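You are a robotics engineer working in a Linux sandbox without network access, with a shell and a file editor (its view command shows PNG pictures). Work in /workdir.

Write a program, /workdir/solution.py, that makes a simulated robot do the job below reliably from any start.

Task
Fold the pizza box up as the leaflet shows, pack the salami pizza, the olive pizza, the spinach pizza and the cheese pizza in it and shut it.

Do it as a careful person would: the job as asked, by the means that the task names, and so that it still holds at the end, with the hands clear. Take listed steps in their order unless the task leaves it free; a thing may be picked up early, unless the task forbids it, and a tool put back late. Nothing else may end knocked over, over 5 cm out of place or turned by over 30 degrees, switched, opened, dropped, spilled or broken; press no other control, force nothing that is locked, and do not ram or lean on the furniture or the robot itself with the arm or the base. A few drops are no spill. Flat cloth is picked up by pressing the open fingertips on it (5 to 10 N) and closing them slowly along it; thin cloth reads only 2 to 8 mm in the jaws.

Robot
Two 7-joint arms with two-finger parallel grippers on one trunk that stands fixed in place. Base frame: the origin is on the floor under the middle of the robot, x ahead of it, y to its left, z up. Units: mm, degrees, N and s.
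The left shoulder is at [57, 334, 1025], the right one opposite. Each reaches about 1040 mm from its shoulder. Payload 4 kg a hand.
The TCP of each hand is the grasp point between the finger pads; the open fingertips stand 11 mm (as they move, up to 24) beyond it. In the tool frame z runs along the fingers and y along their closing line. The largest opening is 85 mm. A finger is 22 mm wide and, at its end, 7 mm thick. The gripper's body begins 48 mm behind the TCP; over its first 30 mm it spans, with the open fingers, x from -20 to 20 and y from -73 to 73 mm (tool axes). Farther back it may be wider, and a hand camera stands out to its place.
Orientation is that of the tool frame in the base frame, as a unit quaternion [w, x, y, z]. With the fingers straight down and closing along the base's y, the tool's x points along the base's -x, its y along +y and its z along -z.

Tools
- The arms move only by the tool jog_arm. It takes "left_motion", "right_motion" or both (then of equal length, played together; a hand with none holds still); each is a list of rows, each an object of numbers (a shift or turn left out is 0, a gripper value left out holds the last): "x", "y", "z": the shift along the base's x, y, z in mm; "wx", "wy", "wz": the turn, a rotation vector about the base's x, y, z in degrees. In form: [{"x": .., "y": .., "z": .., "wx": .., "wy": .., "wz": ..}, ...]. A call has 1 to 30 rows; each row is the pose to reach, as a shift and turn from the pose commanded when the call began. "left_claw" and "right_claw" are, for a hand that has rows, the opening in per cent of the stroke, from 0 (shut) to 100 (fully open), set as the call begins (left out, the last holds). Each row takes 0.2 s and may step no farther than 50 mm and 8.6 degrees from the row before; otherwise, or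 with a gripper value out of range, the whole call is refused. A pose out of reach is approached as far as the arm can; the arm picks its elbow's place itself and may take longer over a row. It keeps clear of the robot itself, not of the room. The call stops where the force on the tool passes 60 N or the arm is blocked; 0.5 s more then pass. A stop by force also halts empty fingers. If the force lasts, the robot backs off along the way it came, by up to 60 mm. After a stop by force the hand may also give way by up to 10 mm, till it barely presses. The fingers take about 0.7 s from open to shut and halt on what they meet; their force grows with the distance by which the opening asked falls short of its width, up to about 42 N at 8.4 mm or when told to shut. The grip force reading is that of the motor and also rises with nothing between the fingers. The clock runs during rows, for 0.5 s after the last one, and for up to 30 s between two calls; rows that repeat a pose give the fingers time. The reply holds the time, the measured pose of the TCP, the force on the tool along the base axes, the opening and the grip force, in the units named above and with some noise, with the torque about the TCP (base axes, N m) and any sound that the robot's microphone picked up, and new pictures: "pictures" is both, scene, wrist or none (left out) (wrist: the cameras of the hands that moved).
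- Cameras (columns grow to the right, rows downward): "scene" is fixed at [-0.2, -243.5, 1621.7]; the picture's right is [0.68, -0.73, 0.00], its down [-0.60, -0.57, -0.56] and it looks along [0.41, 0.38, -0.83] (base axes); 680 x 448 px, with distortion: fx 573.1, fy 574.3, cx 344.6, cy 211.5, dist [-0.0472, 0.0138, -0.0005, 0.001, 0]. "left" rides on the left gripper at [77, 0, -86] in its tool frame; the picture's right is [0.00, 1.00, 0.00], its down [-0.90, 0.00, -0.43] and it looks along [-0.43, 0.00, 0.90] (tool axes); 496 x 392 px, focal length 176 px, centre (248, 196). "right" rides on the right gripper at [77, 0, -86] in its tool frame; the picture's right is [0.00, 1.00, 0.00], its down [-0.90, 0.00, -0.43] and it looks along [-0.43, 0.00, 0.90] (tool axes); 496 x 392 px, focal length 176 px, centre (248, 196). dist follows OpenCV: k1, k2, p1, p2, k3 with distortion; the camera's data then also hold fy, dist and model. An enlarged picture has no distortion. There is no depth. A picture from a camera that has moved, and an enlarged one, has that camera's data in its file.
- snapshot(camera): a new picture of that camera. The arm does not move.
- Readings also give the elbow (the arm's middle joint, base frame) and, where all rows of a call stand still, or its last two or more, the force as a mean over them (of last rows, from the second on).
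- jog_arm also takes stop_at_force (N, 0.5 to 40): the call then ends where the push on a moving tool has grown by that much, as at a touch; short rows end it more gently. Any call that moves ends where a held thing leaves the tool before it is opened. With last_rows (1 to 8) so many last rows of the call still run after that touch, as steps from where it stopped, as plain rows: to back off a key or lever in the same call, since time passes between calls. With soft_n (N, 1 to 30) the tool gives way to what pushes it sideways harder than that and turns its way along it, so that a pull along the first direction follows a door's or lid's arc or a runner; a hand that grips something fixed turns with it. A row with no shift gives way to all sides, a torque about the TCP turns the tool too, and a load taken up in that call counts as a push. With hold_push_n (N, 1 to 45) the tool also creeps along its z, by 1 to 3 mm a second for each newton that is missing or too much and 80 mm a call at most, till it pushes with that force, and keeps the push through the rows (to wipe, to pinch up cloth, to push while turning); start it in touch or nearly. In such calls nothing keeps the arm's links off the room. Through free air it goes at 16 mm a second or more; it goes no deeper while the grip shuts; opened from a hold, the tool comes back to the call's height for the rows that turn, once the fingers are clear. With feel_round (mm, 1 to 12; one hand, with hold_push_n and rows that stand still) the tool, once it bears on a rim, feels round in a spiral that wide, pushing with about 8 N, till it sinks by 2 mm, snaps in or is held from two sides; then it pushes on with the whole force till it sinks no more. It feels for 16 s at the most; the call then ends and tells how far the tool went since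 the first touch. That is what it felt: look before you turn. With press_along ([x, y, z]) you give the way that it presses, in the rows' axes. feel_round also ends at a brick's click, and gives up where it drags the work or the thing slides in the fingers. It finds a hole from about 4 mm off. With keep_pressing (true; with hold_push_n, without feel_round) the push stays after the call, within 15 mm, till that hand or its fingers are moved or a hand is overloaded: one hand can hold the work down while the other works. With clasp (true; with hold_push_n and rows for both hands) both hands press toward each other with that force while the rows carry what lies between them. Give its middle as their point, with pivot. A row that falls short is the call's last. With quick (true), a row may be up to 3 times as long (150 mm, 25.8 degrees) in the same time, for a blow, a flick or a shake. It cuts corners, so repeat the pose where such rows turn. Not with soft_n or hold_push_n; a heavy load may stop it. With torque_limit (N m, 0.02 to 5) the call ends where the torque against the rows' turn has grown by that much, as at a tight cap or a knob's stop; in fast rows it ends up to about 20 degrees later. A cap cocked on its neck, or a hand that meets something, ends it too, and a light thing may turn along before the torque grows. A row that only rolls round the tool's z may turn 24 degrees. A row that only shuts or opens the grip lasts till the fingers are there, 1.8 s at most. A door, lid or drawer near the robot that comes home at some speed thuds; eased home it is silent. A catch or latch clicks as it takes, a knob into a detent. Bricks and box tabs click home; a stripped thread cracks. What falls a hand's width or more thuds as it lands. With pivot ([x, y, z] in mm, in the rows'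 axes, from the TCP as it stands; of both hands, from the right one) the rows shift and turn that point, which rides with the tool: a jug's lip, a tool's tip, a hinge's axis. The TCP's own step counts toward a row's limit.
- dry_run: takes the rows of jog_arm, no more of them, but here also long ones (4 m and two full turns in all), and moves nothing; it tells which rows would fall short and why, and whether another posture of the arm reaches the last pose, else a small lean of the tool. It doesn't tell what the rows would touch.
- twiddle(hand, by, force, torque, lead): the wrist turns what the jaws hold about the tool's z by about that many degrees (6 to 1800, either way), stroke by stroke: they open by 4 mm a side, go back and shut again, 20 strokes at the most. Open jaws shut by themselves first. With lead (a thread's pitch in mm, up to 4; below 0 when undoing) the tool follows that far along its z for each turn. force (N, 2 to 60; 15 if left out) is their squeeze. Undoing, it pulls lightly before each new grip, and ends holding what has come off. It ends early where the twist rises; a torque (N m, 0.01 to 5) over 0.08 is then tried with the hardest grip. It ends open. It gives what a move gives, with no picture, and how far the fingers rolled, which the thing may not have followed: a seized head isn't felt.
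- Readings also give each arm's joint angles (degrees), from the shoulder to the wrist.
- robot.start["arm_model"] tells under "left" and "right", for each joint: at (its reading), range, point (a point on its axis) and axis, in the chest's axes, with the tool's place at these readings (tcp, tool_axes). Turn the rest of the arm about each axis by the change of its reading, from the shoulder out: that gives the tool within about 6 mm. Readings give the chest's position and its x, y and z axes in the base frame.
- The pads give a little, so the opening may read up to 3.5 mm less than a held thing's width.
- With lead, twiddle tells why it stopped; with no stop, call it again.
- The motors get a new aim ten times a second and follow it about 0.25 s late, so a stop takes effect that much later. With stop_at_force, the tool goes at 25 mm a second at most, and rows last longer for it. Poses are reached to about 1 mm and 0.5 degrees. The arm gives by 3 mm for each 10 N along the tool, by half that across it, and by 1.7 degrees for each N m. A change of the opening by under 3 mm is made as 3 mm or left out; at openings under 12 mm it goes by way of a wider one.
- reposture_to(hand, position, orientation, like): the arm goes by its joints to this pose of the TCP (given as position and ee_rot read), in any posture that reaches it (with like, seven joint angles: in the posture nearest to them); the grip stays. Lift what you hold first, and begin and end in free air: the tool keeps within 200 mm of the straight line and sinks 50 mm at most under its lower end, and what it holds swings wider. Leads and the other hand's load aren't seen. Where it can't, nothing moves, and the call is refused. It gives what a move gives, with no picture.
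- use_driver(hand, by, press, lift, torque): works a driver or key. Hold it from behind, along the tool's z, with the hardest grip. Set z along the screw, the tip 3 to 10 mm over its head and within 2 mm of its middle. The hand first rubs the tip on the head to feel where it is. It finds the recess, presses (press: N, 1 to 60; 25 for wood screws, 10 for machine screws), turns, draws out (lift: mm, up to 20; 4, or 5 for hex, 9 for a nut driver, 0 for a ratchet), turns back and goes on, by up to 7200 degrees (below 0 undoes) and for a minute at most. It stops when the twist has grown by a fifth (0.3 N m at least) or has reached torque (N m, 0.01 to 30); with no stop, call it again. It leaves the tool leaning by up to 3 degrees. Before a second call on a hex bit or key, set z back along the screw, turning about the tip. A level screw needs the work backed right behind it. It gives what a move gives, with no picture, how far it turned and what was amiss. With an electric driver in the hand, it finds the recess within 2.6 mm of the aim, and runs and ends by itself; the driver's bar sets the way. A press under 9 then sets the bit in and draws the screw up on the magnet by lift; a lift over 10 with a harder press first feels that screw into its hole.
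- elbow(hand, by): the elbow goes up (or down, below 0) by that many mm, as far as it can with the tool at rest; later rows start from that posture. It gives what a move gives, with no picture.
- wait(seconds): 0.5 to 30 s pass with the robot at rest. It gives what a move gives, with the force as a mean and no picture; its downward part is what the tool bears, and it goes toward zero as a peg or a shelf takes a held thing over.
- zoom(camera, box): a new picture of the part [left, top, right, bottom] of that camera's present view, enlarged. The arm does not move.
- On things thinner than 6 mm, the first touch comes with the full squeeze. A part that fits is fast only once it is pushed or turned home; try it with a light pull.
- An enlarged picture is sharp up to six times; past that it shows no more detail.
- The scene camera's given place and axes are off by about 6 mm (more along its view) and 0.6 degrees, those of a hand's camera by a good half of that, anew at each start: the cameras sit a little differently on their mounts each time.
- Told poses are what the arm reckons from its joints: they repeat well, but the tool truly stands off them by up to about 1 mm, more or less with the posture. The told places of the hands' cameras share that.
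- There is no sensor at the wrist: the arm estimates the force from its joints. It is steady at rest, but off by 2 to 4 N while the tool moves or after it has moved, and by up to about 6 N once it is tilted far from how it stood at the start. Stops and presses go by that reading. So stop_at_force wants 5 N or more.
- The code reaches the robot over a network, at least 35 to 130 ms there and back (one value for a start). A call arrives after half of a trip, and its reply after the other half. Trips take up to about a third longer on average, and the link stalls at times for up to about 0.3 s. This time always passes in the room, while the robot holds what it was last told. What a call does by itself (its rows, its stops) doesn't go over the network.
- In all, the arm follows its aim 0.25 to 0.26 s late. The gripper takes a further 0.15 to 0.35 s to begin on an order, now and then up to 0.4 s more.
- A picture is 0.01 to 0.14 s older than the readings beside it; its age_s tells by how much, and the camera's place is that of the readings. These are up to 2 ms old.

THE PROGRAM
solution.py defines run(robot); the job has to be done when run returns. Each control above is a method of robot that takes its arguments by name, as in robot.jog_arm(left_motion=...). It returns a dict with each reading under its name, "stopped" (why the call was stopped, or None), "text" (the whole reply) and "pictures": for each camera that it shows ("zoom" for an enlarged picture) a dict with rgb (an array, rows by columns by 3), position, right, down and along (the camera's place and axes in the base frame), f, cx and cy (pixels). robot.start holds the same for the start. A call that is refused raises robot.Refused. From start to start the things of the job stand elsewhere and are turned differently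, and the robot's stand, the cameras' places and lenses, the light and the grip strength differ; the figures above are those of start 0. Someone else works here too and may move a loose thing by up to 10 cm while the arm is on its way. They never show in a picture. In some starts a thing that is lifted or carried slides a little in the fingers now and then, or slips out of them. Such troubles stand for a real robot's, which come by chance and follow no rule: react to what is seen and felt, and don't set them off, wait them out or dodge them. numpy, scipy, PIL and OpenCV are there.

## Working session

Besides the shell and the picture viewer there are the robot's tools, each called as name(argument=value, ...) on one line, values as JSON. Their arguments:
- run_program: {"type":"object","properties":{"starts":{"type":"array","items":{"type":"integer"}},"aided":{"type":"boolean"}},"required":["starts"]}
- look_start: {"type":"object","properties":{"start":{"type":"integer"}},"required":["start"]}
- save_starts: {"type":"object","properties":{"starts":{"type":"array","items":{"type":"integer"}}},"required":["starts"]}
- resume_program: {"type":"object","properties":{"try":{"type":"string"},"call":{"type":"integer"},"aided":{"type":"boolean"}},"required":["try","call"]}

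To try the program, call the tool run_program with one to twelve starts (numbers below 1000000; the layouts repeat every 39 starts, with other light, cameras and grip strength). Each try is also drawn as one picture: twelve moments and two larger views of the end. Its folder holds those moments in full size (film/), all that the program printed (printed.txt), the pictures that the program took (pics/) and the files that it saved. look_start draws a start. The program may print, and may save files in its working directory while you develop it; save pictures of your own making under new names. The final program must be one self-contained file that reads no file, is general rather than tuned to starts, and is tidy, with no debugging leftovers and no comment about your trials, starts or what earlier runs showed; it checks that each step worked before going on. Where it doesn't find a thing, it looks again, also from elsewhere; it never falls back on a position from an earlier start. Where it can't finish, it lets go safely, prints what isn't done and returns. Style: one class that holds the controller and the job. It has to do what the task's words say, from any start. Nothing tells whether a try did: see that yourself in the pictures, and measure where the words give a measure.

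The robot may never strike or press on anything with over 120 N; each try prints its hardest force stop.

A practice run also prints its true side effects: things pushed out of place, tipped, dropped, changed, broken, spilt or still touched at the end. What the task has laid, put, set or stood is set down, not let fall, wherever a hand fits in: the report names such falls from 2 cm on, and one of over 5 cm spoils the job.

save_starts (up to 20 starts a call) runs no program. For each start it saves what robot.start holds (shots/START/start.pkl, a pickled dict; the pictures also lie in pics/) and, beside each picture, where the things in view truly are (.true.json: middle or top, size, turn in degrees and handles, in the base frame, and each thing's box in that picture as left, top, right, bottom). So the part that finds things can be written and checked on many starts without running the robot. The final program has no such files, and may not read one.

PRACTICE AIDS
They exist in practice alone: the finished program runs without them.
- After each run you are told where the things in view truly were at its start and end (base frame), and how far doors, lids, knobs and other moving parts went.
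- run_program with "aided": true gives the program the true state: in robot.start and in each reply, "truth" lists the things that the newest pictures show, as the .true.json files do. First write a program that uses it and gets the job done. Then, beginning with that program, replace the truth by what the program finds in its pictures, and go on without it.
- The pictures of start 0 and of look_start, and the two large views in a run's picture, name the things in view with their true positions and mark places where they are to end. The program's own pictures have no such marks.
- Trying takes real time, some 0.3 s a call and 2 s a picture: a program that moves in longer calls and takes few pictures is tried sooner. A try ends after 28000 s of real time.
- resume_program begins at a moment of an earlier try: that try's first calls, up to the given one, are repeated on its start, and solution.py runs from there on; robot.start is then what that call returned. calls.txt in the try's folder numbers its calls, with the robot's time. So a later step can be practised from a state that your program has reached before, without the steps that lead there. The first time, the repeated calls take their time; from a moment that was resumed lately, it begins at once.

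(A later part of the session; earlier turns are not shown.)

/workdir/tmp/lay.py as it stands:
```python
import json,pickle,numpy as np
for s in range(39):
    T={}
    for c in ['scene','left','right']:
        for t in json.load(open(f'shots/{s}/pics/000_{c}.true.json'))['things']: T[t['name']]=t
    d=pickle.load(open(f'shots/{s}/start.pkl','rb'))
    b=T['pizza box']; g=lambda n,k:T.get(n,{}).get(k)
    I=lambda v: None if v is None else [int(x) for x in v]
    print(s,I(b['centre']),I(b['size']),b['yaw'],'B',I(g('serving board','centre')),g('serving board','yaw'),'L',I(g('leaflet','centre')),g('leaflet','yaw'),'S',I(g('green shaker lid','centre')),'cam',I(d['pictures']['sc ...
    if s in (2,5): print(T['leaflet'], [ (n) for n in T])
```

```bash
cd /workdir; cat > solution.py <<'E'
import numpy as np, cv2
def run(robot):
    sv=lambda n,p: cv2.imwrite(n,p['rgb'][:,:,::-1])
    r=robot.jog_arm(left_motion=[{'y':-30*i,'z':30*i} for i in range(1,6)],pictures='scene')
    print(r['text'])
    for n,b in [('a',[20,20,300,300]),('b',[40,90,170,220]),('c',[130,40,260,170]),('d',[90,160,220,290]),('e',[170,80,300,210]),('f',[170,150,450,420]),('g',[290,150,440,270]),('h',[170,280,360,410])]:
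        sv('z_%s.png'%n,robot.zoom(camera='scene',box=b)['pictures']['zoom'])
E
```

```text
(no output)
```

run_program(starts=[2])

```text
start 2: the program ran to its end; ended at 2 s after 9 calls; force stops 0; side effects: none; picture: runs/004_start2/film.png
truly, at the start (base frame, mm): pizza box middle [365.0, 163.0, 741.0], turned -7.0 degrees; salami pizza middle [328.0, -239.0, 760.0], turned -93.0 degrees; pizza box inside top [365.0, 165.0, 743.0], turned -7.0 degrees; olive pizza middle [328.0, -155.0, 760.0], turned -91.0 degrees; spinach pizza middle [442.0, -240.0, 760.0], turned -89.0 degrees; cheese pizza middle [442.0, -156.0, 760.0], turned -87.0 degrees; leaflet middle [681.0, 230.0, 873.0], turned -90.0 degrees; pizza box right side middle [480.0, 149.0, 741.0], turned to 0.0 degrees (shut 90.0, open 0.0); pizza box right back ear middle [494.0, 268.0, 741.0], turned to 0.0 degrees (shut 90.0, open 0.0); pizza box back wall middle [380.0, 283.0, 741.0], turned to -0.0 degrees (shut 90.0, open 0.0); green shaker lid middle [620.0, -150.0, 820.0], turned -90.0 degrees; pizza box right front ear middle [464.0, 27.0, 741.0], turned to -0.0 degrees (shut 90.0, open 0.0); serving board middle [385.0, -198.0, 745.0], turned -90.0 degrees; pizza box right lid wing middle [500.0, 388.0, 741.0], turned to 0.0 degrees (shut 90.0, open 0.0); pizza box front wall middle [350.0, 43.0, 741.0], turned to -0.0 degrees (shut 90.0, open 0.0); oregano shaker middle [620.0, -150.0, 776.0], turned -90.0 degrees
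truly, at the end (base frame, mm): pizza box middle [365.0, 163.0, 741.0], turned -7.0 degrees; salami pizza middle [328.0, -239.0, 760.0], turned -93.0 degrees; pizza box inside top [365.0, 165.0, 743.0], turned -7.0 degrees; olive pizza middle [328.0, -155.0, 760.0], turned -91.0 degrees; spinach pizza middle [442.0, -240.0, 760.0], turned -89.0 degrees; cheese pizza middle [442.0, -156.0, 760.0], turned -87.0 degrees; green shaker lid middle [620.0, -150.0, 820.0], turned -90.0 degrees; serving board middle [385.0, -198.0, 745.0], turned -90.0 degrees; oregano shaker middle [620.0, -150.0, 776.0], turned -90.0 degrees; leaflet middle [681.0, 230.0, 873.0], turned -90.0 degrees; pizza box right front ear middle [464.0, 27.0, 741.0], turned to -0.0 degrees (shut 90.0, open 0.0); pizza box inner wall middle [343.0, -11.0, 741.0], turned to 0.0 degrees (shut 90.0, open 0.0); pizza box right side middle [480.0, 149.0, 741.0], turned to 0.0 degrees (shut 90.0, open 0.0)
truly, parts that move: pizza box right side turns from 90 (shut) to 0 (open) degrees: 0 at the start, 0 to 0 on the way, 0 at the end; pizza box right back ear turns from 90 (shut) to 0 (open) degrees: 0 at the start, 0 to 0 on the way, 0 at the end; pizza box back wall turns from 90 (shut) to 0 (open) degrees: -0 at the start, -0 to -0 on the way, -0 at the end; pizza box right front ear turns from 90 (shut) to 0 (open) degrees: -0 at the start, -0 to -0 on the way, -0 at the end; pizza box right lid wing turns from 90 (shut) to 0 (open) degrees: 0 at the start, 0 to 0 on the way, 0 at the end; pizza box front wall turns from 90 (shut) to 0 (open) degrees: -0 at the start, -0 to -0 on the way, -0 at the end; pizza box inner wall turns from 90 (shut) to 0 (open) degrees: 0 at the start, 0 to 0 on the way,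 0 at the end
time_s: 1.6
left_position: [507.9, 42.1, 1169.6]
left_ee_rot: [0.0, 0.0, 1.0, 0.0]
left_wrist_force: [2.1, 0.0, -0.9]
left_ft_torque: [-0.08, 0.14, -0.03]
left_opening: 85.0
left_grip_force: 0.1
left_joint angles: [19.6, 38.6, -43.4, 34.8, 27.7, 112.6, 135.3]
left_elbow: [307.1, 250.0, 1356.0]
right_position: [457.3, -294.2, 1054.0]
right_ee_rot: [0.001, 0.001, 1.0, 0.0]
right_wrist_force: [-0.6, 0.2, 0.3]
right_ft_torque: [0.06, -0.04, -0.02]
right_opening: 85.0
right_grip_force: 0.1
right_joint angles: [-44.3, 35.6, -85.1, 89.0, 35.5, 88.0, 138.8]
right_elbow: [224.0, -504.9, 1370.9]
left joints allow a turn about the tool's z of: [40.0, -330.0]
chest position: [-0.1, 0.0, 1024.9]
chest axes: [[1.0, 0.0, 0.0], [0.0, 1.0, -0.0001], [0.0, 0.0001, 1.0]]
```

```bash
cd /workdir; ls -R runs/004_start2; cat runs/004_start2/calls.txt; python3 -c "
import cv2
print(cv2.imread('runs/004_start2/z_a.png').shape)"
```

```text
runs/004_start2:
calls.txt
film
film.png
pics
printed.txt
solution.py
z_a.png
z_b.png
z_c.png
z_d.png
z_e.png
z_f.png
z_g.png
z_h.png

runs/004_start2/film:
00_0s.png
01_0s.png
02_0s.png
03_2s.png
04_2s.png
05_2s.png
06_2s.png
07_2s.png
08_2s.png
09_2s.png
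10_2s.png
11_2s.png

runs/004_start2/pics:
000_left.json
000_left.png
000_right.json
000_right.png
000_scene.json
000_scene.png
001_scene.json
001_scene.png
002_zoom.json
002_zoom.png
003_zoom.json
003_zoom.png
004_zoom.json
004_zoom.png
005_zoom.json
005_zoom.png
006_zoom.json
006_zoom.png
007_zoom.json
007_zoom.png
008_zoom.json
008_zoom.png
009_zoom.json
009_zoom.png
1 1.6 s jog_arm
2 1.7 s zoom
3 1.8 s zoom
4 1.9 s zoom
5 2.0 s zoom
6 2.1 s zoom
7 2.2 s zoom
8 2.3 s zoom
9 2.4 s zoom
(449, 680, 3)
```

View /workdir/runs/004_start2/z_a.png

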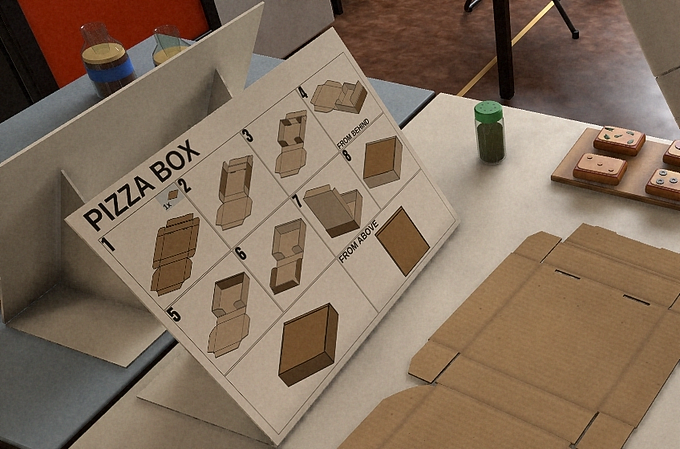

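```bash
cd /workdir; cat > solution.py <<'E'
import numpy as np, cv2, pickle
from scipy.spatial.transform import Rotation as Ro
def Rq(q): return Ro.from_quat([q[1],q[2],q[3],q[0]])
DOWN=Rq([0,0,1,0])
def run(robot):
    st={'r':robot.start}
    def mv(h,p,R,**k):
        r=st['r']; p0=np.array(r[h+'_position']); R0=Rq(r[h+'_ee_rot'])
        d=np.array(p)-p0; w=(R*R0.inv()).as_rotvec(degrees=True)
        n=int(max(np.linalg.norm(d)/45,np.linalg.norm(w)/8))+1
        rows=[dict(zip(['x','y','z','wx','wy','wz'],map(float,np.r_[d,w]*i/n))) for i in range(1,n+1)]
        st['r']=robot.jog_arm(**{h+'_motion':rows},**k); print(st['r']['text']); return st['r']
    P={}
    def zoom(n,c,b):
        p=robot.zoom(camera=c,box=b)['pictures']['zoom']; P[n]=p
        cv2.imwrite(n+'.png',p['rgb'][:,:,::-1])
    # leaflet at 681,230
    r=mv('left',[520,230,1030],Ro.from_euler('y',-30,degrees=True)*DOWN,pictures='wrist')
    P['leaf']=r['pictures']['left']
    for i in range(4):
        for j in range(3):
            x=128+i*60; y=100+j*50
            zoom('l_%d_%d'%(i,j),'left',[x-10,y-6,x+73,y+60])
    zoom('l_all','left',[110,70,390,290])
    r=mv('left',[400,230,1000],Ro.from_euler('y',25.5,degrees=True)*DOWN,pictures='wrist')
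    P['top']=r['pictures']['left']
    for i in range(4):
        for j in range(2):
            x=90+i*85; y=110+j*80
            zoom('t_%d_%d'%(i,j),'left',[x,y,x+110,y+87])
    pickle.dump(P,open('P.pkl','wb'))
E
```

```text
(no output)
```

run_program(starts=[2])

```text
start 2: the program ran to its end; ended at 6 s after 23 calls; force stops 0; side effects: none; picture: runs/005_start2/film.png
truly, at the start (base frame, mm): pizza box middle [365.0, 163.0, 741.0], turned -7.0 degrees; salami pizza middle [328.0, -239.0, 760.0], turned -93.0 degrees; pizza box inside top [365.0, 165.0, 743.0], turned -7.0 degrees; olive pizza middle [328.0, -155.0, 760.0], turned -91.0 degrees; spinach pizza middle [442.0, -240.0, 760.0], turned -89.0 degrees; cheese pizza middle [442.0, -156.0, 760.0], turned -87.0 degrees; leaflet middle [681.0, 230.0, 873.0], turned -90.0 degrees; pizza box right side middle [480.0, 149.0, 741.0], turned to 0.0 degrees (shut 90.0, open 0.0); pizza box right back ear middle [494.0, 268.0, 741.0], turned to 0.0 degrees (shut 90.0, open 0.0); pizza box back wall middle [380.0, 283.0, 741.0], turned to -0.0 degrees (shut 90.0, open 0.0); green shaker lid middle [620.0, -150.0, 820.0], turned -90.0 degrees; pizza box right front ear middle [464.0, 27.0, 741.0], turned to -0.0 degrees (shut 90.0, open 0.0); serving board middle [385.0, -198.0, 745.0], turned -90.0 degrees; pizza box right lid wing middle [500.0, 388.0, 741.0], turned to 0.0 degrees (shut 90.0, open 0.0); pizza box front wall middle [350.0, 43.0, 741.0], turned to -0.0 degrees (shut 90.0, open 0.0); oregano shaker middle [620.0, -150.0, 776.0], turned -90.0 degrees
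truly, at the end (base frame, mm): pizza box middle [365.0, 163.0, 741.0], turned -7.0 degrees; salami pizza middle [328.0, -239.0, 760.0], turned -93.0 degrees; pizza box inside top [365.0, 165.0, 743.0], turned -7.0 degrees; olive pizza middle [328.0, -155.0, 760.0], turned -91.0 degrees; spinach pizza middle [442.0, -240.0, 760.0], turned -89.0 degrees; cheese pizza middle [442.0, -156.0, 760.0], turned -87.0 degrees; pizza box back wall middle [380.0, 283.0, 741.0], turned to -0.0 degrees (shut 90.0, open 0.0); pizza box right back ear middle [494.0, 268.0, 741.0], turned to 0.0 degrees (shut 90.0, open 0.0); pizza box right side middle [480.0, 149.0, 741.0], turned to 0.0 degrees (shut 90.0, open 0.0); pizza box left back ear middle [265.0, 297.0, 741.0], turned to 0.0 degrees (shut 90.0, open 0.0); pizza box left side middle [250.0, 178.0, 741.0], turned to 0.0 degrees (shut 90.0, open 0.0); pizza box lid middle [394.0, 398.0, 741.0], turned to 0.0 degrees (shut 90.0, open 0.0); pizza box right lid wing middle [500.0, 388.0, 741.0], turned to 0.0 degrees (shut 90.0, open 0.0); green shaker lid middle [620.0, -150.0, 820.0], turned -90.0 degrees; pizza box front wall middle [350.0, 43.0, 741.0], turned to -0.0 degrees (shut 90.0, open 0.0); leaflet middle [681.0, 230.0, 873.0], turned -90.0 degrees
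truly, parts that move: pizza box right side turns from 90 (shut) to 0 (open) degrees: 0 at the start, 0 to 0 on the way, 0 at the end; pizza box right back ear turns from 90 (shut) to 0 (open) degrees: 0 at the start, 0 to 0 on the way, 0 at the end; pizza box back wall turns from 90 (shut) to 0 (open) degrees: -0 at the start, -0 to -0 on the way, -0 at the end; pizza box right front ear turns from 90 (shut) to 0 (open) degrees: -0 at the start, -0 to -0 on the way, -0 at the end; pizza box right lid wing turns from 90 (shut) to 0 (open) degrees: 0 at the start, 0 to 0 on the way, 0 at the end; pizza box front wall turns from 90 (shut) to 0 (open) degrees: -0 at the start, -0 to -0 on the way, -0 at the end; pizza box lid turns from 90 (shut) to 0 (open) degrees: 0 at the start, 0 to 0 on the way, 0 at the end; pizza box left back ear turns from 90 (shut) to 0 (open) degrees: 0 at the start, 0 to 0 on the way, 0 at the end
time_s: 1.4
left_position: [519.9, 230.5, 1030.3]
left_ee_rot: [0.256, 0.001, 0.967, 0.001]
left_wrist_force: [0.6, -1.7, -1.9]
left_ft_torque: [0.1, -0.11, 0.0]
left_opening: 85.0
left_grip_force: 0.0
left_joint angles: [-23.6, 9.9, -47.4, 110.2, 29.7, 38.3, 138.9]
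left_elbow: [119.0, 364.0, 1440.0]
right_position: [457.4, -294.3, 1053.9]
right_ee_rot: [0.0, 0.001, 1.0, 0.0]
right_wrist_force: [-1.4, -0.4, 1.3]
right_ft_torque: [0.02, -0.15, 0.06]
right_opening: 85.0
right_grip_force: 0.1
right_joint angles: [-44.2, 35.6, -85.1, 88.9, 35.5, 88.0, 138.8]
right_elbow: [224.0, -504.9, 1370.9]
left joints allow a turn about the tool's z of: [70.0, -330.0]
chest position: [-0.1, -0.1, 1024.9]
chest axes: [[1.0, 0.0, 0.0], [0.0, 1.0, 0.0], [0.0, 0.0, 1.0]]
time_s: 4.8
left_position: [400.2, 229.2, 1000.1]
left_ee_rot: [-0.219, 0.0, 0.976, 0.0]
left_wrist_force: [2.2, -0.2, 1.6]
left_ft_torque: [-0.06, 0.23, -0.16]
left_opening: 85.0
left_grip_force: 0.1
left_joint angles: [-16.2, 35.2, -47.7, 84.0, 12.6, 93.8, 147.4]
left_elbow: [287.0, 403.9, 1370.7]
right_position: [457.4, -294.4, 1054.0]
right_ee_rot: [0.001, 0.001, 1.0, 0.0]
right_wrist_force: [0.6, -0.5, -0.4]
right_ft_torque: [0.06, 0.12, 0.2]
right_opening: 85.0
right_grip_force: 0.0
right_joint angles: [-44.3, 35.6, -85.1, 89.0, 35.5, 88.0, 138.8]
right_elbow: [224.0, -504.9, 1370.9]
left joints allow a turn about the tool's z of: [70.0, -360.0]
chest position: [-0.1, -0.1, 1024.9]
chest axes: [[1.0, 0.0, 0.0], [0.0, 1.0, 0.0], [0.0, 0.0, 1.0]]
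```

```bash
cd /workdir; python3 -c "
import pickle,cv2,numpy as np
P=pickle.load(open('runs/005_start2/P.pkl','rb'))
print({k:v for k,v in P['l_0_0'].items() if k!='rgb'},P['l_0_0']['rgb'].shape)
cv2.imwrite('tmp/a.png',np.hstack([P['leaf']['rgb'],P['l_all']['rgb'][:392],P['top']['rgb']])[:,:,::-1])
"
```

```text
{'position': array([ 410.1,  230.5, 1067.1]), 'right': array([5.0e-04, 1.0e+00, 2.8e-03]), 'down': array([ 0.5698, -0.0026,  0.8218]), 'along': array([ 0.8218,  0.0012, -0.5698]), 'f': 1045.3, 'cx': 773.6, 'cy': 605.8, 'age_s': 0.097} (392, 496, 3)
```

View /workdir/tmp/a.png

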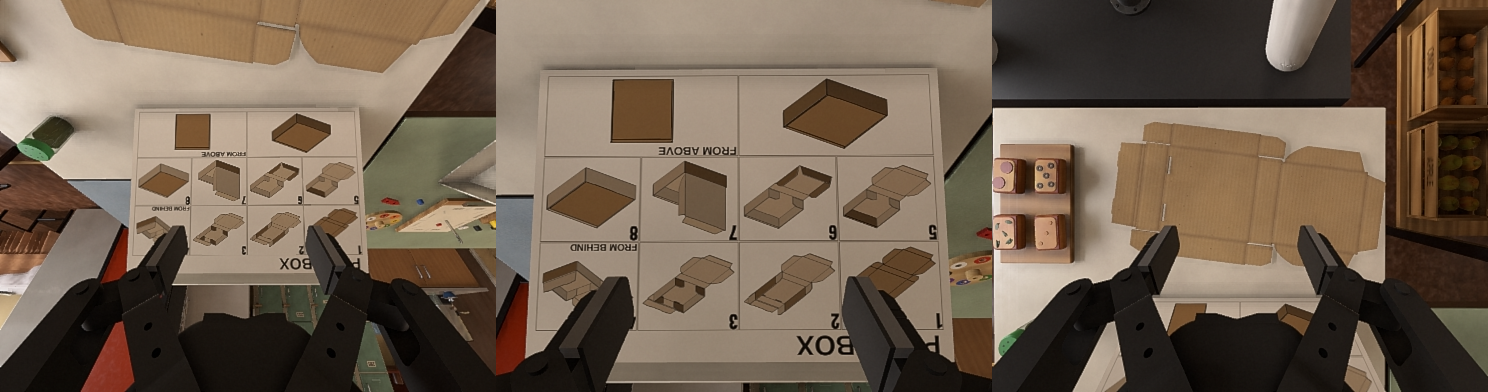

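```bash
cd /workdir; cat > tmp/stitch.py <<'E'
import pickle,cv2,numpy as np
P=pickle.load(open('runs/005_start2/P.pkl','rb'))
def st(keys,box,sc):
    W=int((box[2]-box[0])*sc);H=int((box[3]-box[1])*sc)
    out=np.zeros((H,W,3),np.uint8)
    u,v=np.meshgrid(np.arange(W)/sc+box[0],np.arange(H)/sc+box[1])
    for k in keys:
        p=P[k]; x=((u-248)/176*p['f']+p['cx']).astype('f4'); y=((v-196)/176*p['f']+p['cy']).astype('f4')
        im=cv2.remap(p['rgb'],x,y,cv2.INTER_CUBIC); m=(x>1)&(x<494)&(y>1)&(y<390); out[m]=im[m]
    return out
a=st([k for k in P if k.startswith('l_') and k!='l_all'],[125,100,375,262],6)
cv2.imwrite('tmp/a.png',a[::-1,::-1,::-1])
a=st([k for k in P if k.startswith('t_')],[105,110,405,277],5)
cv2.imwrite('tmp/b.png',a[:,:,::-1])
E
python3 tmp/stitch.py
```

```text
(no output)
```

View /workdir/tmp/a.png

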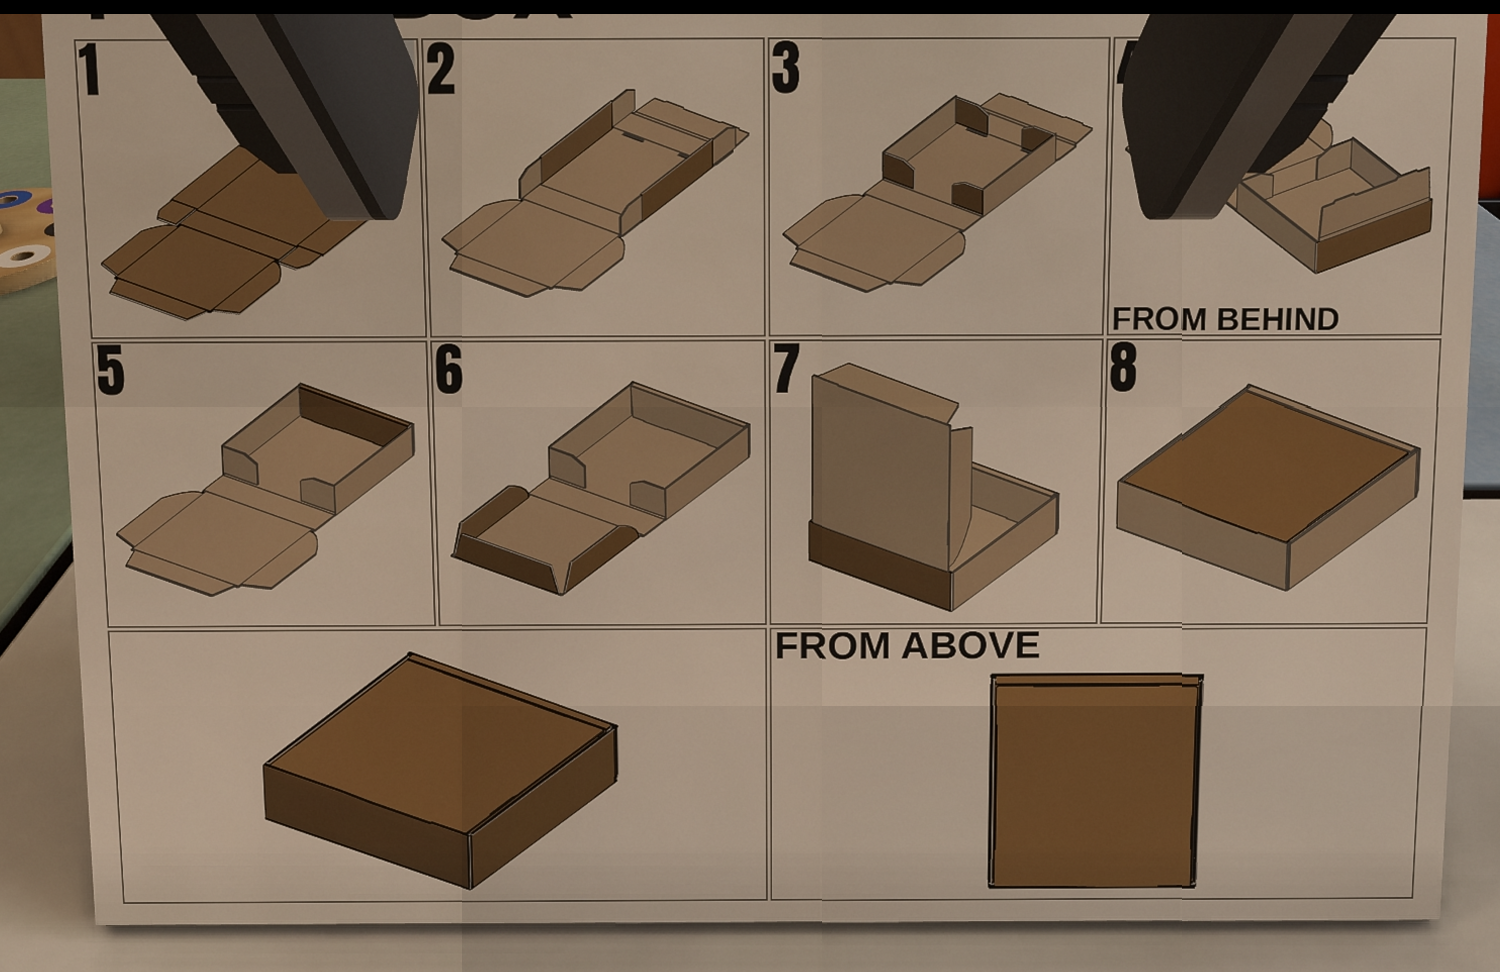

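View /workdir/tmp/b.png

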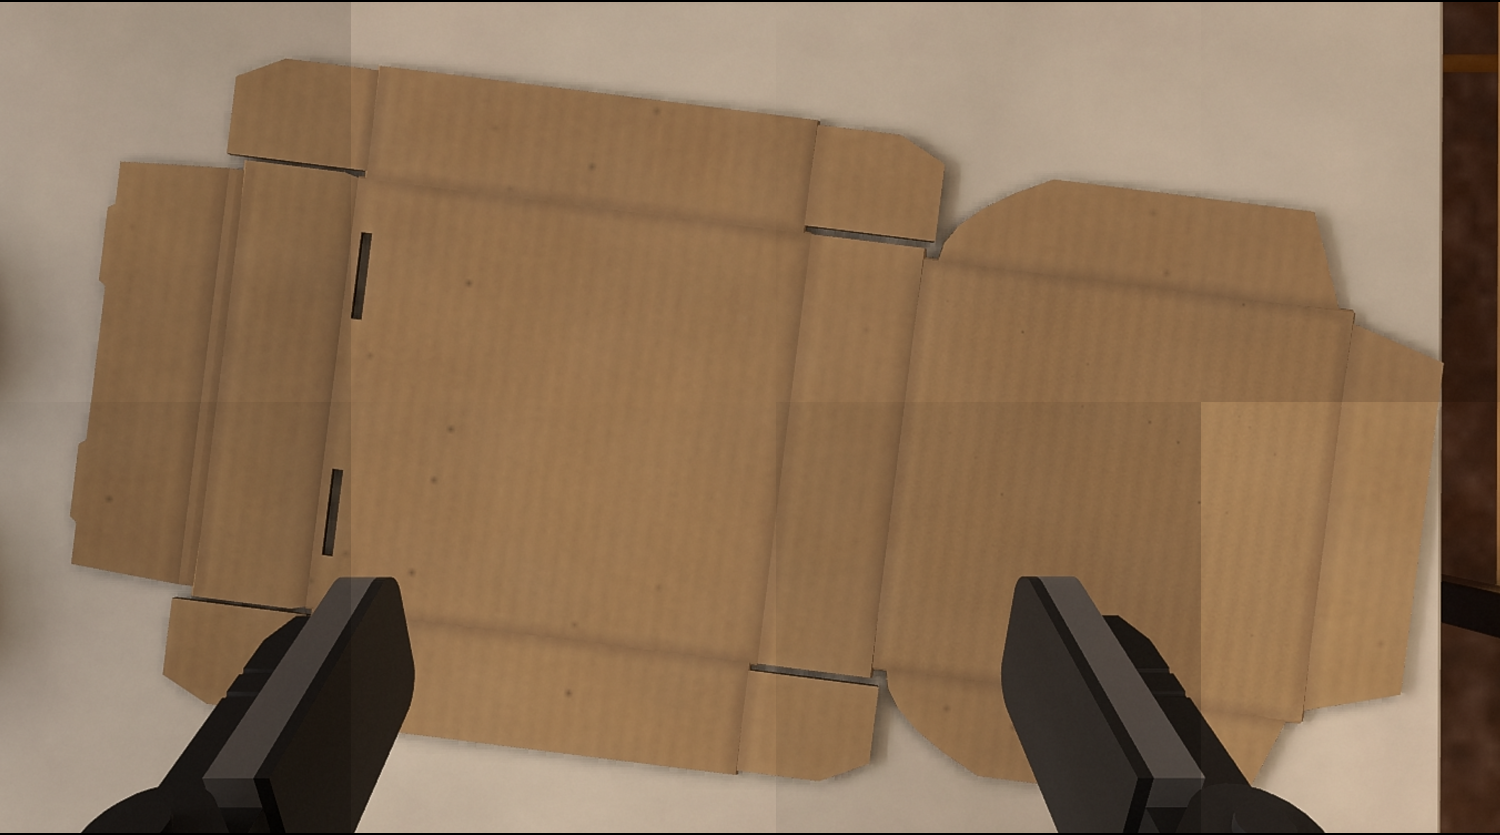

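```bash
cd /workdir; cat > tmp/geo.py <<'E'
import json,numpy as np,collections,glob
acc=collections.defaultdict(list)
for s in range(39):
    T={}
    for c in ['scene','left','right']:
        for t in json.load(open(f'shots/{s}/pics/000_{c}.true.json'))['things']: T[t['name']]=t
    b=T['pizza box']; c=np.array(b['centre']); a=np.radians(b['yaw'])
    R=np.array([[np.cos(a),np.sin(a),0],[-np.sin(a),np.cos(a),0],[0,0,1]])
    for n,t in T.items():
        if 'pivot' in t: acc[n].append(np.r_[R@(np.array(t['centre'])-c),R@(np.array(t['pivot'])-c),R@np.array(t['axis'])])
for n,v in acc.items(): print(n,len(v),np.round(np.mean(v,0),1))
import pickle,cv2
P=pickle.load(open('runs/005_start2/P.pkl','rb'))
sc=2.6; v,u=np.meshgrid(np.arange(-215,385,1/sc),np.arange(-155,155,1/sc))
a=np.radians(-7.2); X=np.stack([365+u*np.cos(a)-v*np.sin(a),163+u*np.sin(a)+v*np.cos(a),u*0+743],-1)
out=np.zeros(u.shape+(3,),np.uint8)
for k,p in P.items():
    if not k.startswith('t_'): continue
    d=X-p['position']; z=d@p['along']; x=(d@p['right']/z*p['f']+p['cx']).astype('f4'); y=(d@p['down']/z*p['f']+p['cy']).astype('f4')
    im=cv2.remap(p['rgb'],x,y,cv2.INTER_CUBIC); m=(x>1)&(x<494)&(y>1)&(y<390); out[m]=im[m]
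out=np.ascontiguousarray(out[:,:,::-1])
for t in range(-200,385,50):
    x=int((t+215)*sc); cv2.line(out,(x,0),(x,12),(255,0,0),1); cv2.putText(out,str(t),(x+2,22),0,.4,(255,0,0))
for t in range(-150,155,50):
    x=int((t+155)*sc); cv2.line(out,(0,x),(12,x),(255,0,0),1); cv2.putText(out,str(t),(14,x+4),0,.4,(255,0,0))
cv2.imwrite('tmp/b.png',out)
E
python3 tmp/geo.py
```

```text
pizza box left side 21 [-1.157e+02 -1.000e-01  0.000e+00 -9.140e+01 -0.000e+00  0.000e+00
 -0.000e+00  1.000e+00  0.000e+00]
pizza box back wall 36 [ 1.000e-01  1.208e+02  0.000e+00  0.000e+00  9.670e+01  0.000e+00
  1.000e+00 -0.000e+00  0.000e+00]
pizza box front wall 31 [   0.  -120.8    0.    -0.   -96.6    0.    -1.    -0.     0. ]
pizza box right side 38 [115.6  -0.    0.   91.5  -0.    0.    0.   -1.    0. ]
pizza box left back ear 13 [-115.5  120.     0.  -116.2   93.     0.     1.     0.     0. ]
pizza box wall top 25 [ 1.000e-01 -1.481e+02  0.000e+00  2.000e-01 -1.447e+02  0.000e+00
 -1.000e+00 -0.000e+00  0.000e+00]
pizza box left front ear 11 [-115.3 -122.7    0.  -116.3  -93.4    0.    -1.    -0.     0. ]
pizza box right back ear 33 [115.6 120.2   0.  116.2  93.1   0.    1.    0.    0. ]
pizza box right front ear 28 [ 115.5 -122.3    0.   116.3  -93.1    0.    -1.    -0.     0. ]
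pizza box right lid wing 14 [106.3 239.3   0.   87.4 236.3   0.   -0.   -1.    0. ]
pizza box inner wall 20 [   0.3 -175.1    0.     0.2 -151.3    0.    -1.    -0.     0. ]
pizza box lid 11 [  0.6 236.4   0.    0.5 144.6   0.    1.   -0.    0. ]
pizza box lid flap 1 [  2. 347.   0.   2. 328.   0.   1.  -0.   0.]
pizza box left lid wing 1 [-104.   239.9    0.   -85.   236.8    0.     0.     1.     0. ]
```

View /workdir/tmp/b.png

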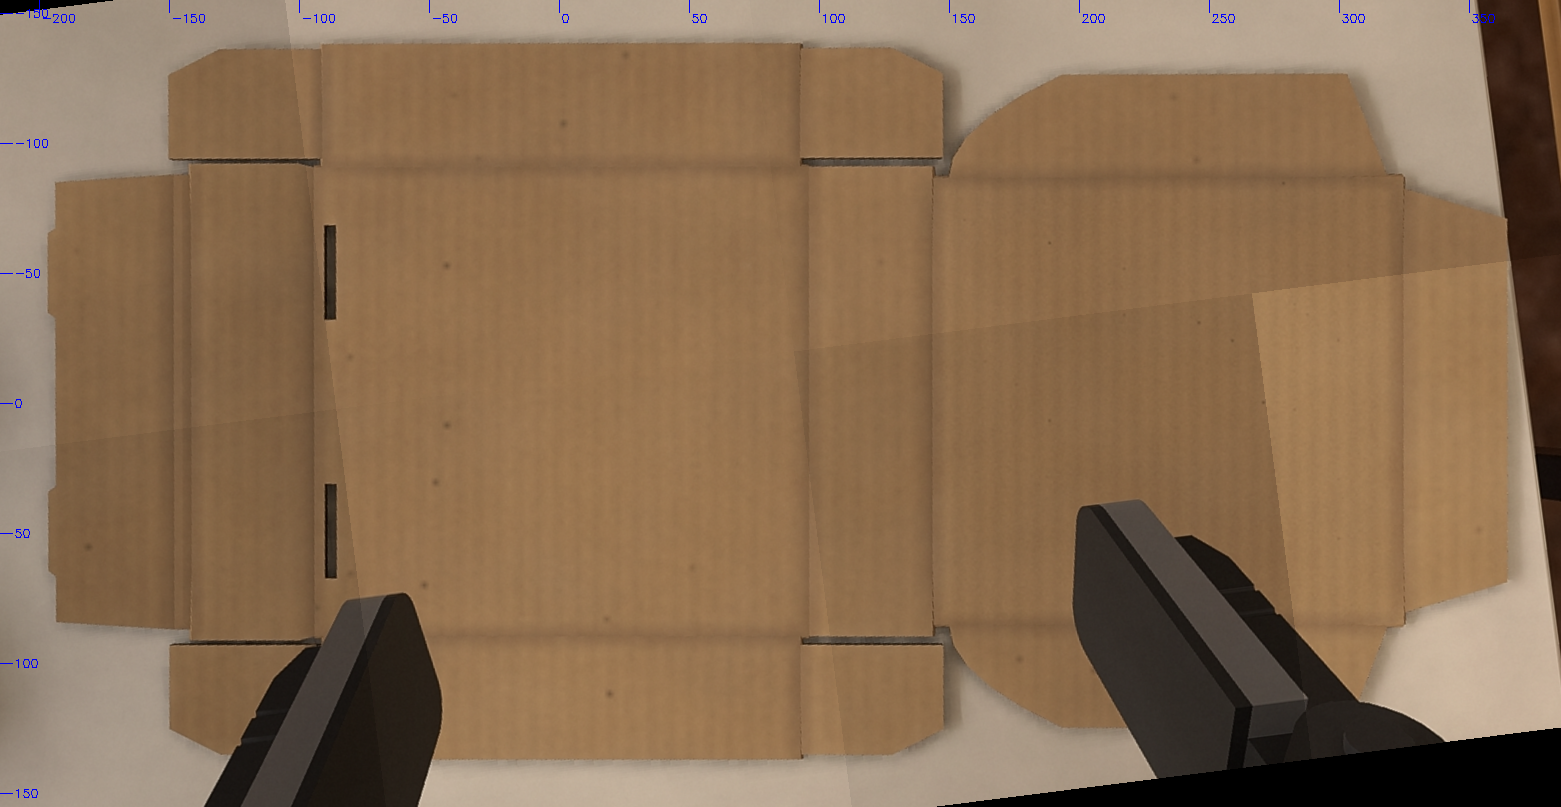

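```bash
cd /workdir
mkdir -p dev; cat > dev/core.py <<'E'
import numpy as np, cv2, pickle
from scipy.spatial.transform import Rotation as Ro
DOWN=Ro.from_quat([0,1,0,0])
TIP=24.0
def Rq(q): return Ro.from_quat([q[1],q[2],q[3],q[0]])
def ori(s): return Ro.from_rotvec([s[5],-s[4],0],degrees=True)*Ro.from_euler('z',s[3],degrees=True)*DOWN
def tcp(s): return s[:3]-ori(s).apply([0,0,TIP])
def state(p,R,near):
    z=R.apply([0,0,1]); h=np.hypot(z[0],z[1]); t=np.degrees(np.arctan2(h,-z[2]))
    l=z[:2]/max(h,1e-9)*t
    Y=Ro.from_rotvec([l[1],-l[0],0],degrees=True).inv()*R*DOWN.inv()
    y=Y.as_rotvec(degrees=True)[2]; y+=360*round((near-y)/360)
    return np.r_[np.array(p)+z*TIP,y,l]
np.set_printoptions(precision=1,suppress=True,linewidth=200)
class Dev:
    # state: tip xyz, yaw, pointing lean (x,y) degrees
    def __init__(s,robot,yaws=(0,0)):
        s.robot=robot; s.r=robot.start; s.cmd={}; s.n=0; s.calls=0; s.T={}
        for h,y in zip(('left','right'),yaws): s.cmd[h]=np.r_[0,0,0,y,0,0.]; s.sync(h)
        s.table=740.; s.c=None; s.truth(s.r)
    def meas(s,h): return state(s.r[h+'_position'],Rq(s.r[h+'_ee_rot']),s.cmd[h][3])
    def sync(s,h): s.cmd[h]=s.meas(h)
    def truth(s,r):
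        tr=r.get('truth')
        if not tr: return
        if isinstance(tr,dict): tr=tr.get('things',tr)
        out=[]
        for t in tr:
            s.T[t['name']]=t
            if 'now' in t: out.append('%s=%d'%(t['name'][10:].replace('left ','L').replace('right ','R').replace(' ','_'),t['now']))
            if t['name']=='pizza box': out.insert(0,'box %s yaw %s tilt %s'%(t['centre'],t['yaw'],t['tilt']))
        print('   TRUTH',' '.join(dict.fromkeys(out)))
    def frame(s):
        pv=[];t=s.T['pizza box']; s.c=np.array(t['centre'][:2]); s.yaw=t['yaw']
    def B(s,u,v,w,yaw=0,lu=0,lv=0):
        a=np.radians(s.yaw); M=np.array([[np.cos(a),-np.sin(a)],[np.sin(a),np.cos(a)]])
        return np.r_[s.c+M@[u,v],s.table+w,yaw+s.yaw,M@[lu,lv]]
    def inB(s,st):
        a=np.radians(s.yaw); M=np.array([[np.cos(a),np.sin(a)],[-np.sin(a),np.cos(a)]])
        return np.r_[M@(st[:2]-s.c),st[2]-s.table,st[3]-s.yaw,M@st[4:6]]
    def force(s,h):
        a=np.radians(s.yaw); M=np.array([[np.cos(a),np.sin(a),0],[-np.sin(a),np.cos(a),0],[0,0,1]])
        return M@s.r[h+'_wrist_force']
    def rows(s,h,way,step):
        out=[];a=s.cmd[h]
        for b in way:
            b=np.array(b,float)
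            n=int(max(np.linalg.norm(tcp(b)-tcp(a))/step,np.linalg.norm(b[:3]-a[:3])/step,np.hypot(b[3]-a[3],np.linalg.norm(b[4:]-a[4:]))/7.5)-1e-6)+1
            out+=[a+(b-a)*i/n for i in range(1,n+1)]; a=b
        return out
    def go(s,left=None,right=None,step=40,lc=None,rc=None,tag='',**kw):
        P={h:s.rows(h,w,step) for h,w in (('left',left),('right',right)) if w is not None}
        N=max(map(len,P.values()))
        for h in P: P[h]+=[P[h][-1]]*(N-len(P[h]))
        i=0
        while i<N:
            j=min(N,i+30)
            while any(abs(P[h][k][3]-s.cmd[h][3])>165 for h in P for k in range(i,j)): j-=1
            a={}
            for h in P:
                p0=tcp(s.cmd[h]);R0=ori(s.cmd[h]).inv()
                a[h+'_motion']=[dict(zip(('x','y','z','wx','wy','wz'),map(float,np.r_[tcp(q)-p0,(ori(q)*R0).as_rotvec(degrees=True)]))) for q in P[h][i:j]]
                c=lc if h=='left' else rc
                if c is not None: a[h+'_claw']=float(c)
            k=dict(kw)
            if j<N: k.pop('pictures',None)
            s.r=s.robot.jog_arm(**a,**k); s.calls+=1
            for h in P: s.cmd[h]=P[h][j-1].copy()
            msg=' '.join('%s %s F%s o%.1f'%(h[0].upper(),s.inB(s.meas(h)),s.force(h),s.r[h+'_opening']) for h in P)
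            extra=[l for l in s.r['text'].split('\n') if not l.startswith(('time_s','left_','right_','chest','left joints','right joints','truth'))]
            print('#%d %.1fs %s'%(s.calls,s.r['time_s'],tag),msg,s.r['stopped'] or '',' | '.join(extra)[:300])
            s.truth(s.r)
            if s.r['stopped']:
                for h in P: s.sync(h)
                return s.r['stopped']
            i=j
    def L(s,*w,**k): return s.go(left=w,**k)
    def R(s,*w,**k): return s.go(right=w,**k)
    def H(s,h,*w,claw=None,**k): return s.go(**{h:w,h[0]+'c':claw},**k)
    def shot(s,name,at=(0,0,20),rad=190,cam='scene'):
        if cam=='scene':
            p=s.robot.start['pictures'].get('scene') if not hasattr(s,'scam') else s.scam
            d=s.B(*at)[:3]-p['position']; z=d@p['along']; x=d@p['right']/z*p['f']+p['cx']; y=d@p['down']/z*p['f']+p['cy']; r=rad/z*p['f']
            box=[max(0,x-r),max(0,y-r*.66),min(680,x+r),min(448,y+r*.66)]
            r=s.robot.zoom(camera='scene',box=[int(b) for b in box]); im=r['pictures']['zoom']['rgb']
        else:
            r=s.robot.snapshot(camera=cam); im=r['pictures'][cam]['rgb']
        s.calls+=1; s.n+=1; cv2.imwrite('s%02d_%s.png'%(s.n,name),im[:,:,::-1]); print('#%d shot %d %s'%(s.calls,s.n,name)); s.truth(r)
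        return r
E
cat > dev/sheet.py <<'E'
import sys,glob,cv2,numpy as np,os
d=sorted(glob.glob('/workdir/runs/*_start*'))[-1] if len(sys.argv)<2 or sys.argv[1]=='-' else glob.glob('/workdir/runs/%s*'%sys.argv[1])[0]
fs=sorted(glob.glob(d+'/s[0-9][0-9]_*.png'))
if len(sys.argv)>2 and sys.argv[2]!='-': 
    sel=eval('list(%s)'%sys.argv[2]); fs=[f for f in fs if int(os.path.basename(f)[1:3]) in sel]
cols=int(sys.argv[3]) if len(sys.argv)>3 else 3
W=int(sys.argv[4]) if len(sys.argv)>4 else 450; H=int(W*.68)
ims=[]
for f in fs:
    im=cv2.imread(f); k=min(W/im.shape[1],H/im.shape[0]); im=cv2.resize(im,None,fx=k,fy=k,interpolation=cv2.INTER_AREA)
    o=np.zeros((H,W,3),np.uint8); o[:im.shape[0],:im.shape[1]]=im[:H,:W]; cv2.putText(o,os.path.basename(f)[1:-4],(4,16),0,.55,(0,255,255),2); ims.append(o)
while len(ims)%cols: ims.append(np.zeros((H,W,3),np.uint8))
if ims: cv2.imwrite('/workdir/tmp/sheet.png',np.vstack([np.hstack(ims[i:i+cols]) for i in range(0,len(ims),cols)]))
print(d)
E
cat > dev/e1.py <<'E'
def run(robot):
    s=Dev(robot); s.frame(); B=s.B
    s.go(left=[B(-150,20,120,0)],right=[B(40,-200,200,0)],lc=0,rc=100)
    s.R(B(45,-10,150,0,-15,10))
    s.R(B(45,-10,150,0,-15,0),B(45,-10,5,0,-15,0))
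    s.R(B(45,-10,-20,0,-15,0),step=3,stop_at_force=15,tag='hold')
    s.L(B(-162,0,60,0),B(-162,0,10,0))
    s.L(B(-162,0,-10,0),step=2,stop_at_force=6,tag='table')
    s.shot('a')
    w=s.inB(s.cmd['left'])[2]
    s.L(B(-162,0,w+3,0),B(-162,0,w+3,0),B(-162,0,w+3,0))
E
cat dev/core.py dev/e1.py > solution.py
```

```text
(no output)
```

run_program(starts=[0], aided=true)

```text
start 0: the program ran to its end; ended at 12 s after 8 calls; force stops 0; side effects: none; picture: runs/006_start0/film.png
truly, at the start (base frame, mm): pizza box middle [486.0, 268.0, 741.0], turned 2.0 degrees; salami pizza middle [407.0, -132.0, 760.0], turned -92.0 degrees; pizza box inside top [486.0, 269.0, 743.0], turned 2.0 degrees; olive pizza middle [405.0, -48.0, 760.0], turned -90.0 degrees; spinach pizza middle [521.0, -129.0, 760.0], turned -88.0 degrees; cheese pizza middle [519.0, -45.0, 760.0], turned -86.0 degrees; serving board middle [463.0, -88.0, 745.0], turned -89.0 degrees; pizza box left side middle [371.0, 263.0, 741.0], turned to 0.0 degrees (shut 90.0, open 0.0); pizza box back wall middle [482.0, 388.0, 741.0], turned to -0.0 degrees (shut 90.0, open 0.0); green shaker lid middle [720.0, -50.0, 820.0], turned -90.0 degrees; pizza box front wall middle [491.0, 147.0, 741.0], turned to -0.0 degrees (shut 90.0, open 0.0); pizza box right side middle [602.0, 272.0, 741.0], turned to 0.0 degrees (shut 90.0, open 0.0); pizza box left back ear middle [366.0, 383.0, 741.0], turned to 0.0 degrees (shut 90.0, open 0.0); pizza box wall top middle [492.0, 120.0, 741.0], turned to -0.0 degrees (shut 90.0, open 0.0); pizza box left front ear middle [376.0, 141.0, 741.0], turned to -0.0 degrees (shut 90.0, open 0.0); pizza box right back ear middle [597.0, 392.0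, 741.0], turned to 0.0 degrees (shut 90.0, open 0.0)
truly, at the end (base frame, mm): pizza box middle [486.0, 268.0, 741.0], turned 2.0 degrees; salami pizza middle [407.0, -132.0, 760.0], turned -92.0 degrees; pizza box inside top [486.0, 269.0, 743.0], turned 2.0 degrees; olive pizza middle [405.0, -48.0, 760.0], turned -90.0 degrees; spinach pizza middle [521.0, -129.0, 760.0], turned -88.0 degrees; cheese pizza middle [519.0, -45.0, 760.0], turned -86.0 degrees; pizza box left side middle [371.0, 263.0, 741.0], turned to 0.0 degrees (shut 90.0, open 0.0); pizza box left back ear middle [366.0, 383.0, 741.0], turned to 0.0 degrees (shut 90.0, open 0.0); pizza box left front ear middle [376.0, 141.0, 741.0], turned to -0.0 degrees (shut 90.0, open 0.0); pizza box front wall middle [491.0, 147.0, 741.0], turned to -0.0 degrees (shut 90.0, open 0.0); pizza box wall top middle [492.0, 120.0, 741.0], turned to -0.0 degrees (shut 90.0, open 0.0); pizza box right front ear middle [607.0, 150.0, 741.0], turned to -0.0 degrees (shut 90.0, open 0.0); pizza box inner wall middle [493.0, 93.0, 741.0], turned to 0.0 degrees (shut 90.0, open 0.0); pizza box back wall middle [482.0, 388.0, 741.0], turned to -0.0 degrees (shut 90.0, open 0.0); pizza box right side middle [602.0, 272.0, 741.0], turned to 0.0 degrees (shut 90.0, open 0.0); pizza box left lid wing middle [372.0, 503.0, 741.0], turned to 0.0 degrees (shut 90.0, open 0.0)
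truly, parts that move: pizza box left side turns from 90 (shut) to 0 (open) degrees: 0 at the start, 0 to 0 on the way, 0 at the end; pizza box back wall turns from 90 (shut) to 0 (open) degrees: -0 at the start, -0 to -0 on the way, -0 at the end; pizza box front wall turns from 90 (shut) to 0 (open) degrees: -0 at the start, -0 to -0 on the way, -0 at the end; pizza box right side turns from 90 (shut) to 0 (open) degrees: 0 at the start, 0 to 0 on the way, 0 at the end; pizza box left back ear turns from 90 (shut) to 0 (open) degrees: 0 at the start, 0 to 0 on the way, 0 at the end; pizza box wall top turns from 90 (shut) to 0 (open) degrees: -0 at the start, -0 to -0 on the way, -0 at the end; pizza box left front ear turns from 90 (shut) to 0 (open) degrees: -0 at the start, -0 to -0 on the way, -0 at the end; pizza box right back ear turns from 90 (shut) to 0 (open) degrees: 0 at the start, 0 to 0 on the way, 0 at the end
  1.5] o0.0 R [  40.  -199.6  200.1   -0.1    0.1   -0.3] F[-0.1  0.9  0.8] o85.3  
   TRUTH box [486.0, 268.0, 741.0] yaw 2.0 tilt 0 Lside=0 Lback_ear=0 Lfront_ear=0 inner_wall=0 back_wall=0 wall_top=0 front_wall=0 Rfront_ear=0 Llid_wing=0
#2 3.8s  R [ 41.9 -94.9 171.6  -0.   -7.9   5.5] F[ 0.   1.2 -0.2] o85.3  right hand out of reach, approached as far as the arm can: row 3 (row 3: joint 4 at its end (1 is at the shoulder); short by 9.0 mm and 1.0 degrees)
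   TRUTH box [486.0, 268.0, 741.0] yaw 2.0 tilt 0 Lside=0 Lback_ear=0 front_wall=0 Lfront_ear=0 wall_top=0 Rfront_ear=0 inner_wall=0 Rside=0 back_wall=0 Llid_wing=0
#3 4.7s  R [ 41.1 -95.8 171.5  -0.   -7.9   5.5] F[-0.8  1.2  0.6] o85.3  right hand out of reach, approached as far as the arm can: row 1 (row 1: joint 4 at its end (1 is at the shoulder); short by 3.0 mm and 5.0 degrees)
   TRUTH box [486.0, 268.0, 741.0] yaw 2.0 tilt 0 Lside=0 Lback_ear=0 front_wall=0 wall_top=0 Lfront_ear=0 Rfront_ear=0 inner_wall=0 Rside=0 back_wall=0 Llid_wing=0
#4 7.1s hold R [ 42.  -95.9 146.3  -0.2  -7.9   5.5] F[-0.6  2.   0.9] o85.3  
   TRUTH box [486.0, 268.0, 741.0] yaw 2.0 tilt 0 Lside=0 front_wall=0 Lback_ear=0 wall_top=0 Rfront_ear=0 inner_wall=0 Lfront_ear=0 Rside=0 back_wall=0 Llid_wing=0
#5 8.4s  L [-162.6    0.2    9.9   -0.1   -0.2    0. ] F[-0.6  0.3  1.1] o0.0  
   TRUTH box [486.0, 268.0, 741.0] yaw 2.0 tilt 0 Lside=0 Lback_ear=0 Lfront_ear=0 front_wall=0 wall_top=0 Rfront_ear=0 inner_wall=0 back_wall=0 Rside=0 Llid_wing=0
#6 10.4s table L [-162.3    0.4   -0.2   -0.1   -0.2    0.1] F[-0.7  0.8  2.8] o0.0 stopped in row 7 (left hand): the force on the tool changed by as much as was asked; the commanded pose now lies on the row's line, as far along as the tool got stopped in row 7 (left hand): the force on the tool changed by as much as was asked; the commanded pose now lies on the row's line, as far along as the tool got
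   TRUTH box [486.0, 268.0, 741.0] yaw 2.0 tilt 0 Lside=0 Lback_ear=0 Lfront_ear=0 front_wall=0 wall_top=0 Rfront_ear=0 inner_wall=0 back_wall=0 Rside=0 Llid_wing=0
#7 shot 1 a
   TRUTH box [486.0, 268.0, 741.0] yaw 2.0 tilt 0 Lside=0 Lback_ear=0 Lfront_ear=0 front_wall=0 wall_top=0 Rfront_ear=0 inner_wall=0 back_wall=0 Rside=0 Llid_wing=0
#8 11.6s  L [-161.1   -0.6    2.9   -0.2    0.1   -0.2] F[-2.6  1.3  1.4] o0.0  
   TRUTH box [486.0, 268.0, 741.0] yaw 2.0 tilt 0 Lside=0 Lback_ear=0 Lfront_ear=0 front_wall=0 wall_top=0 Rfront_ear=0 inner_wall=0 back_wall=0 Rside=0 Llid_wing=0
```

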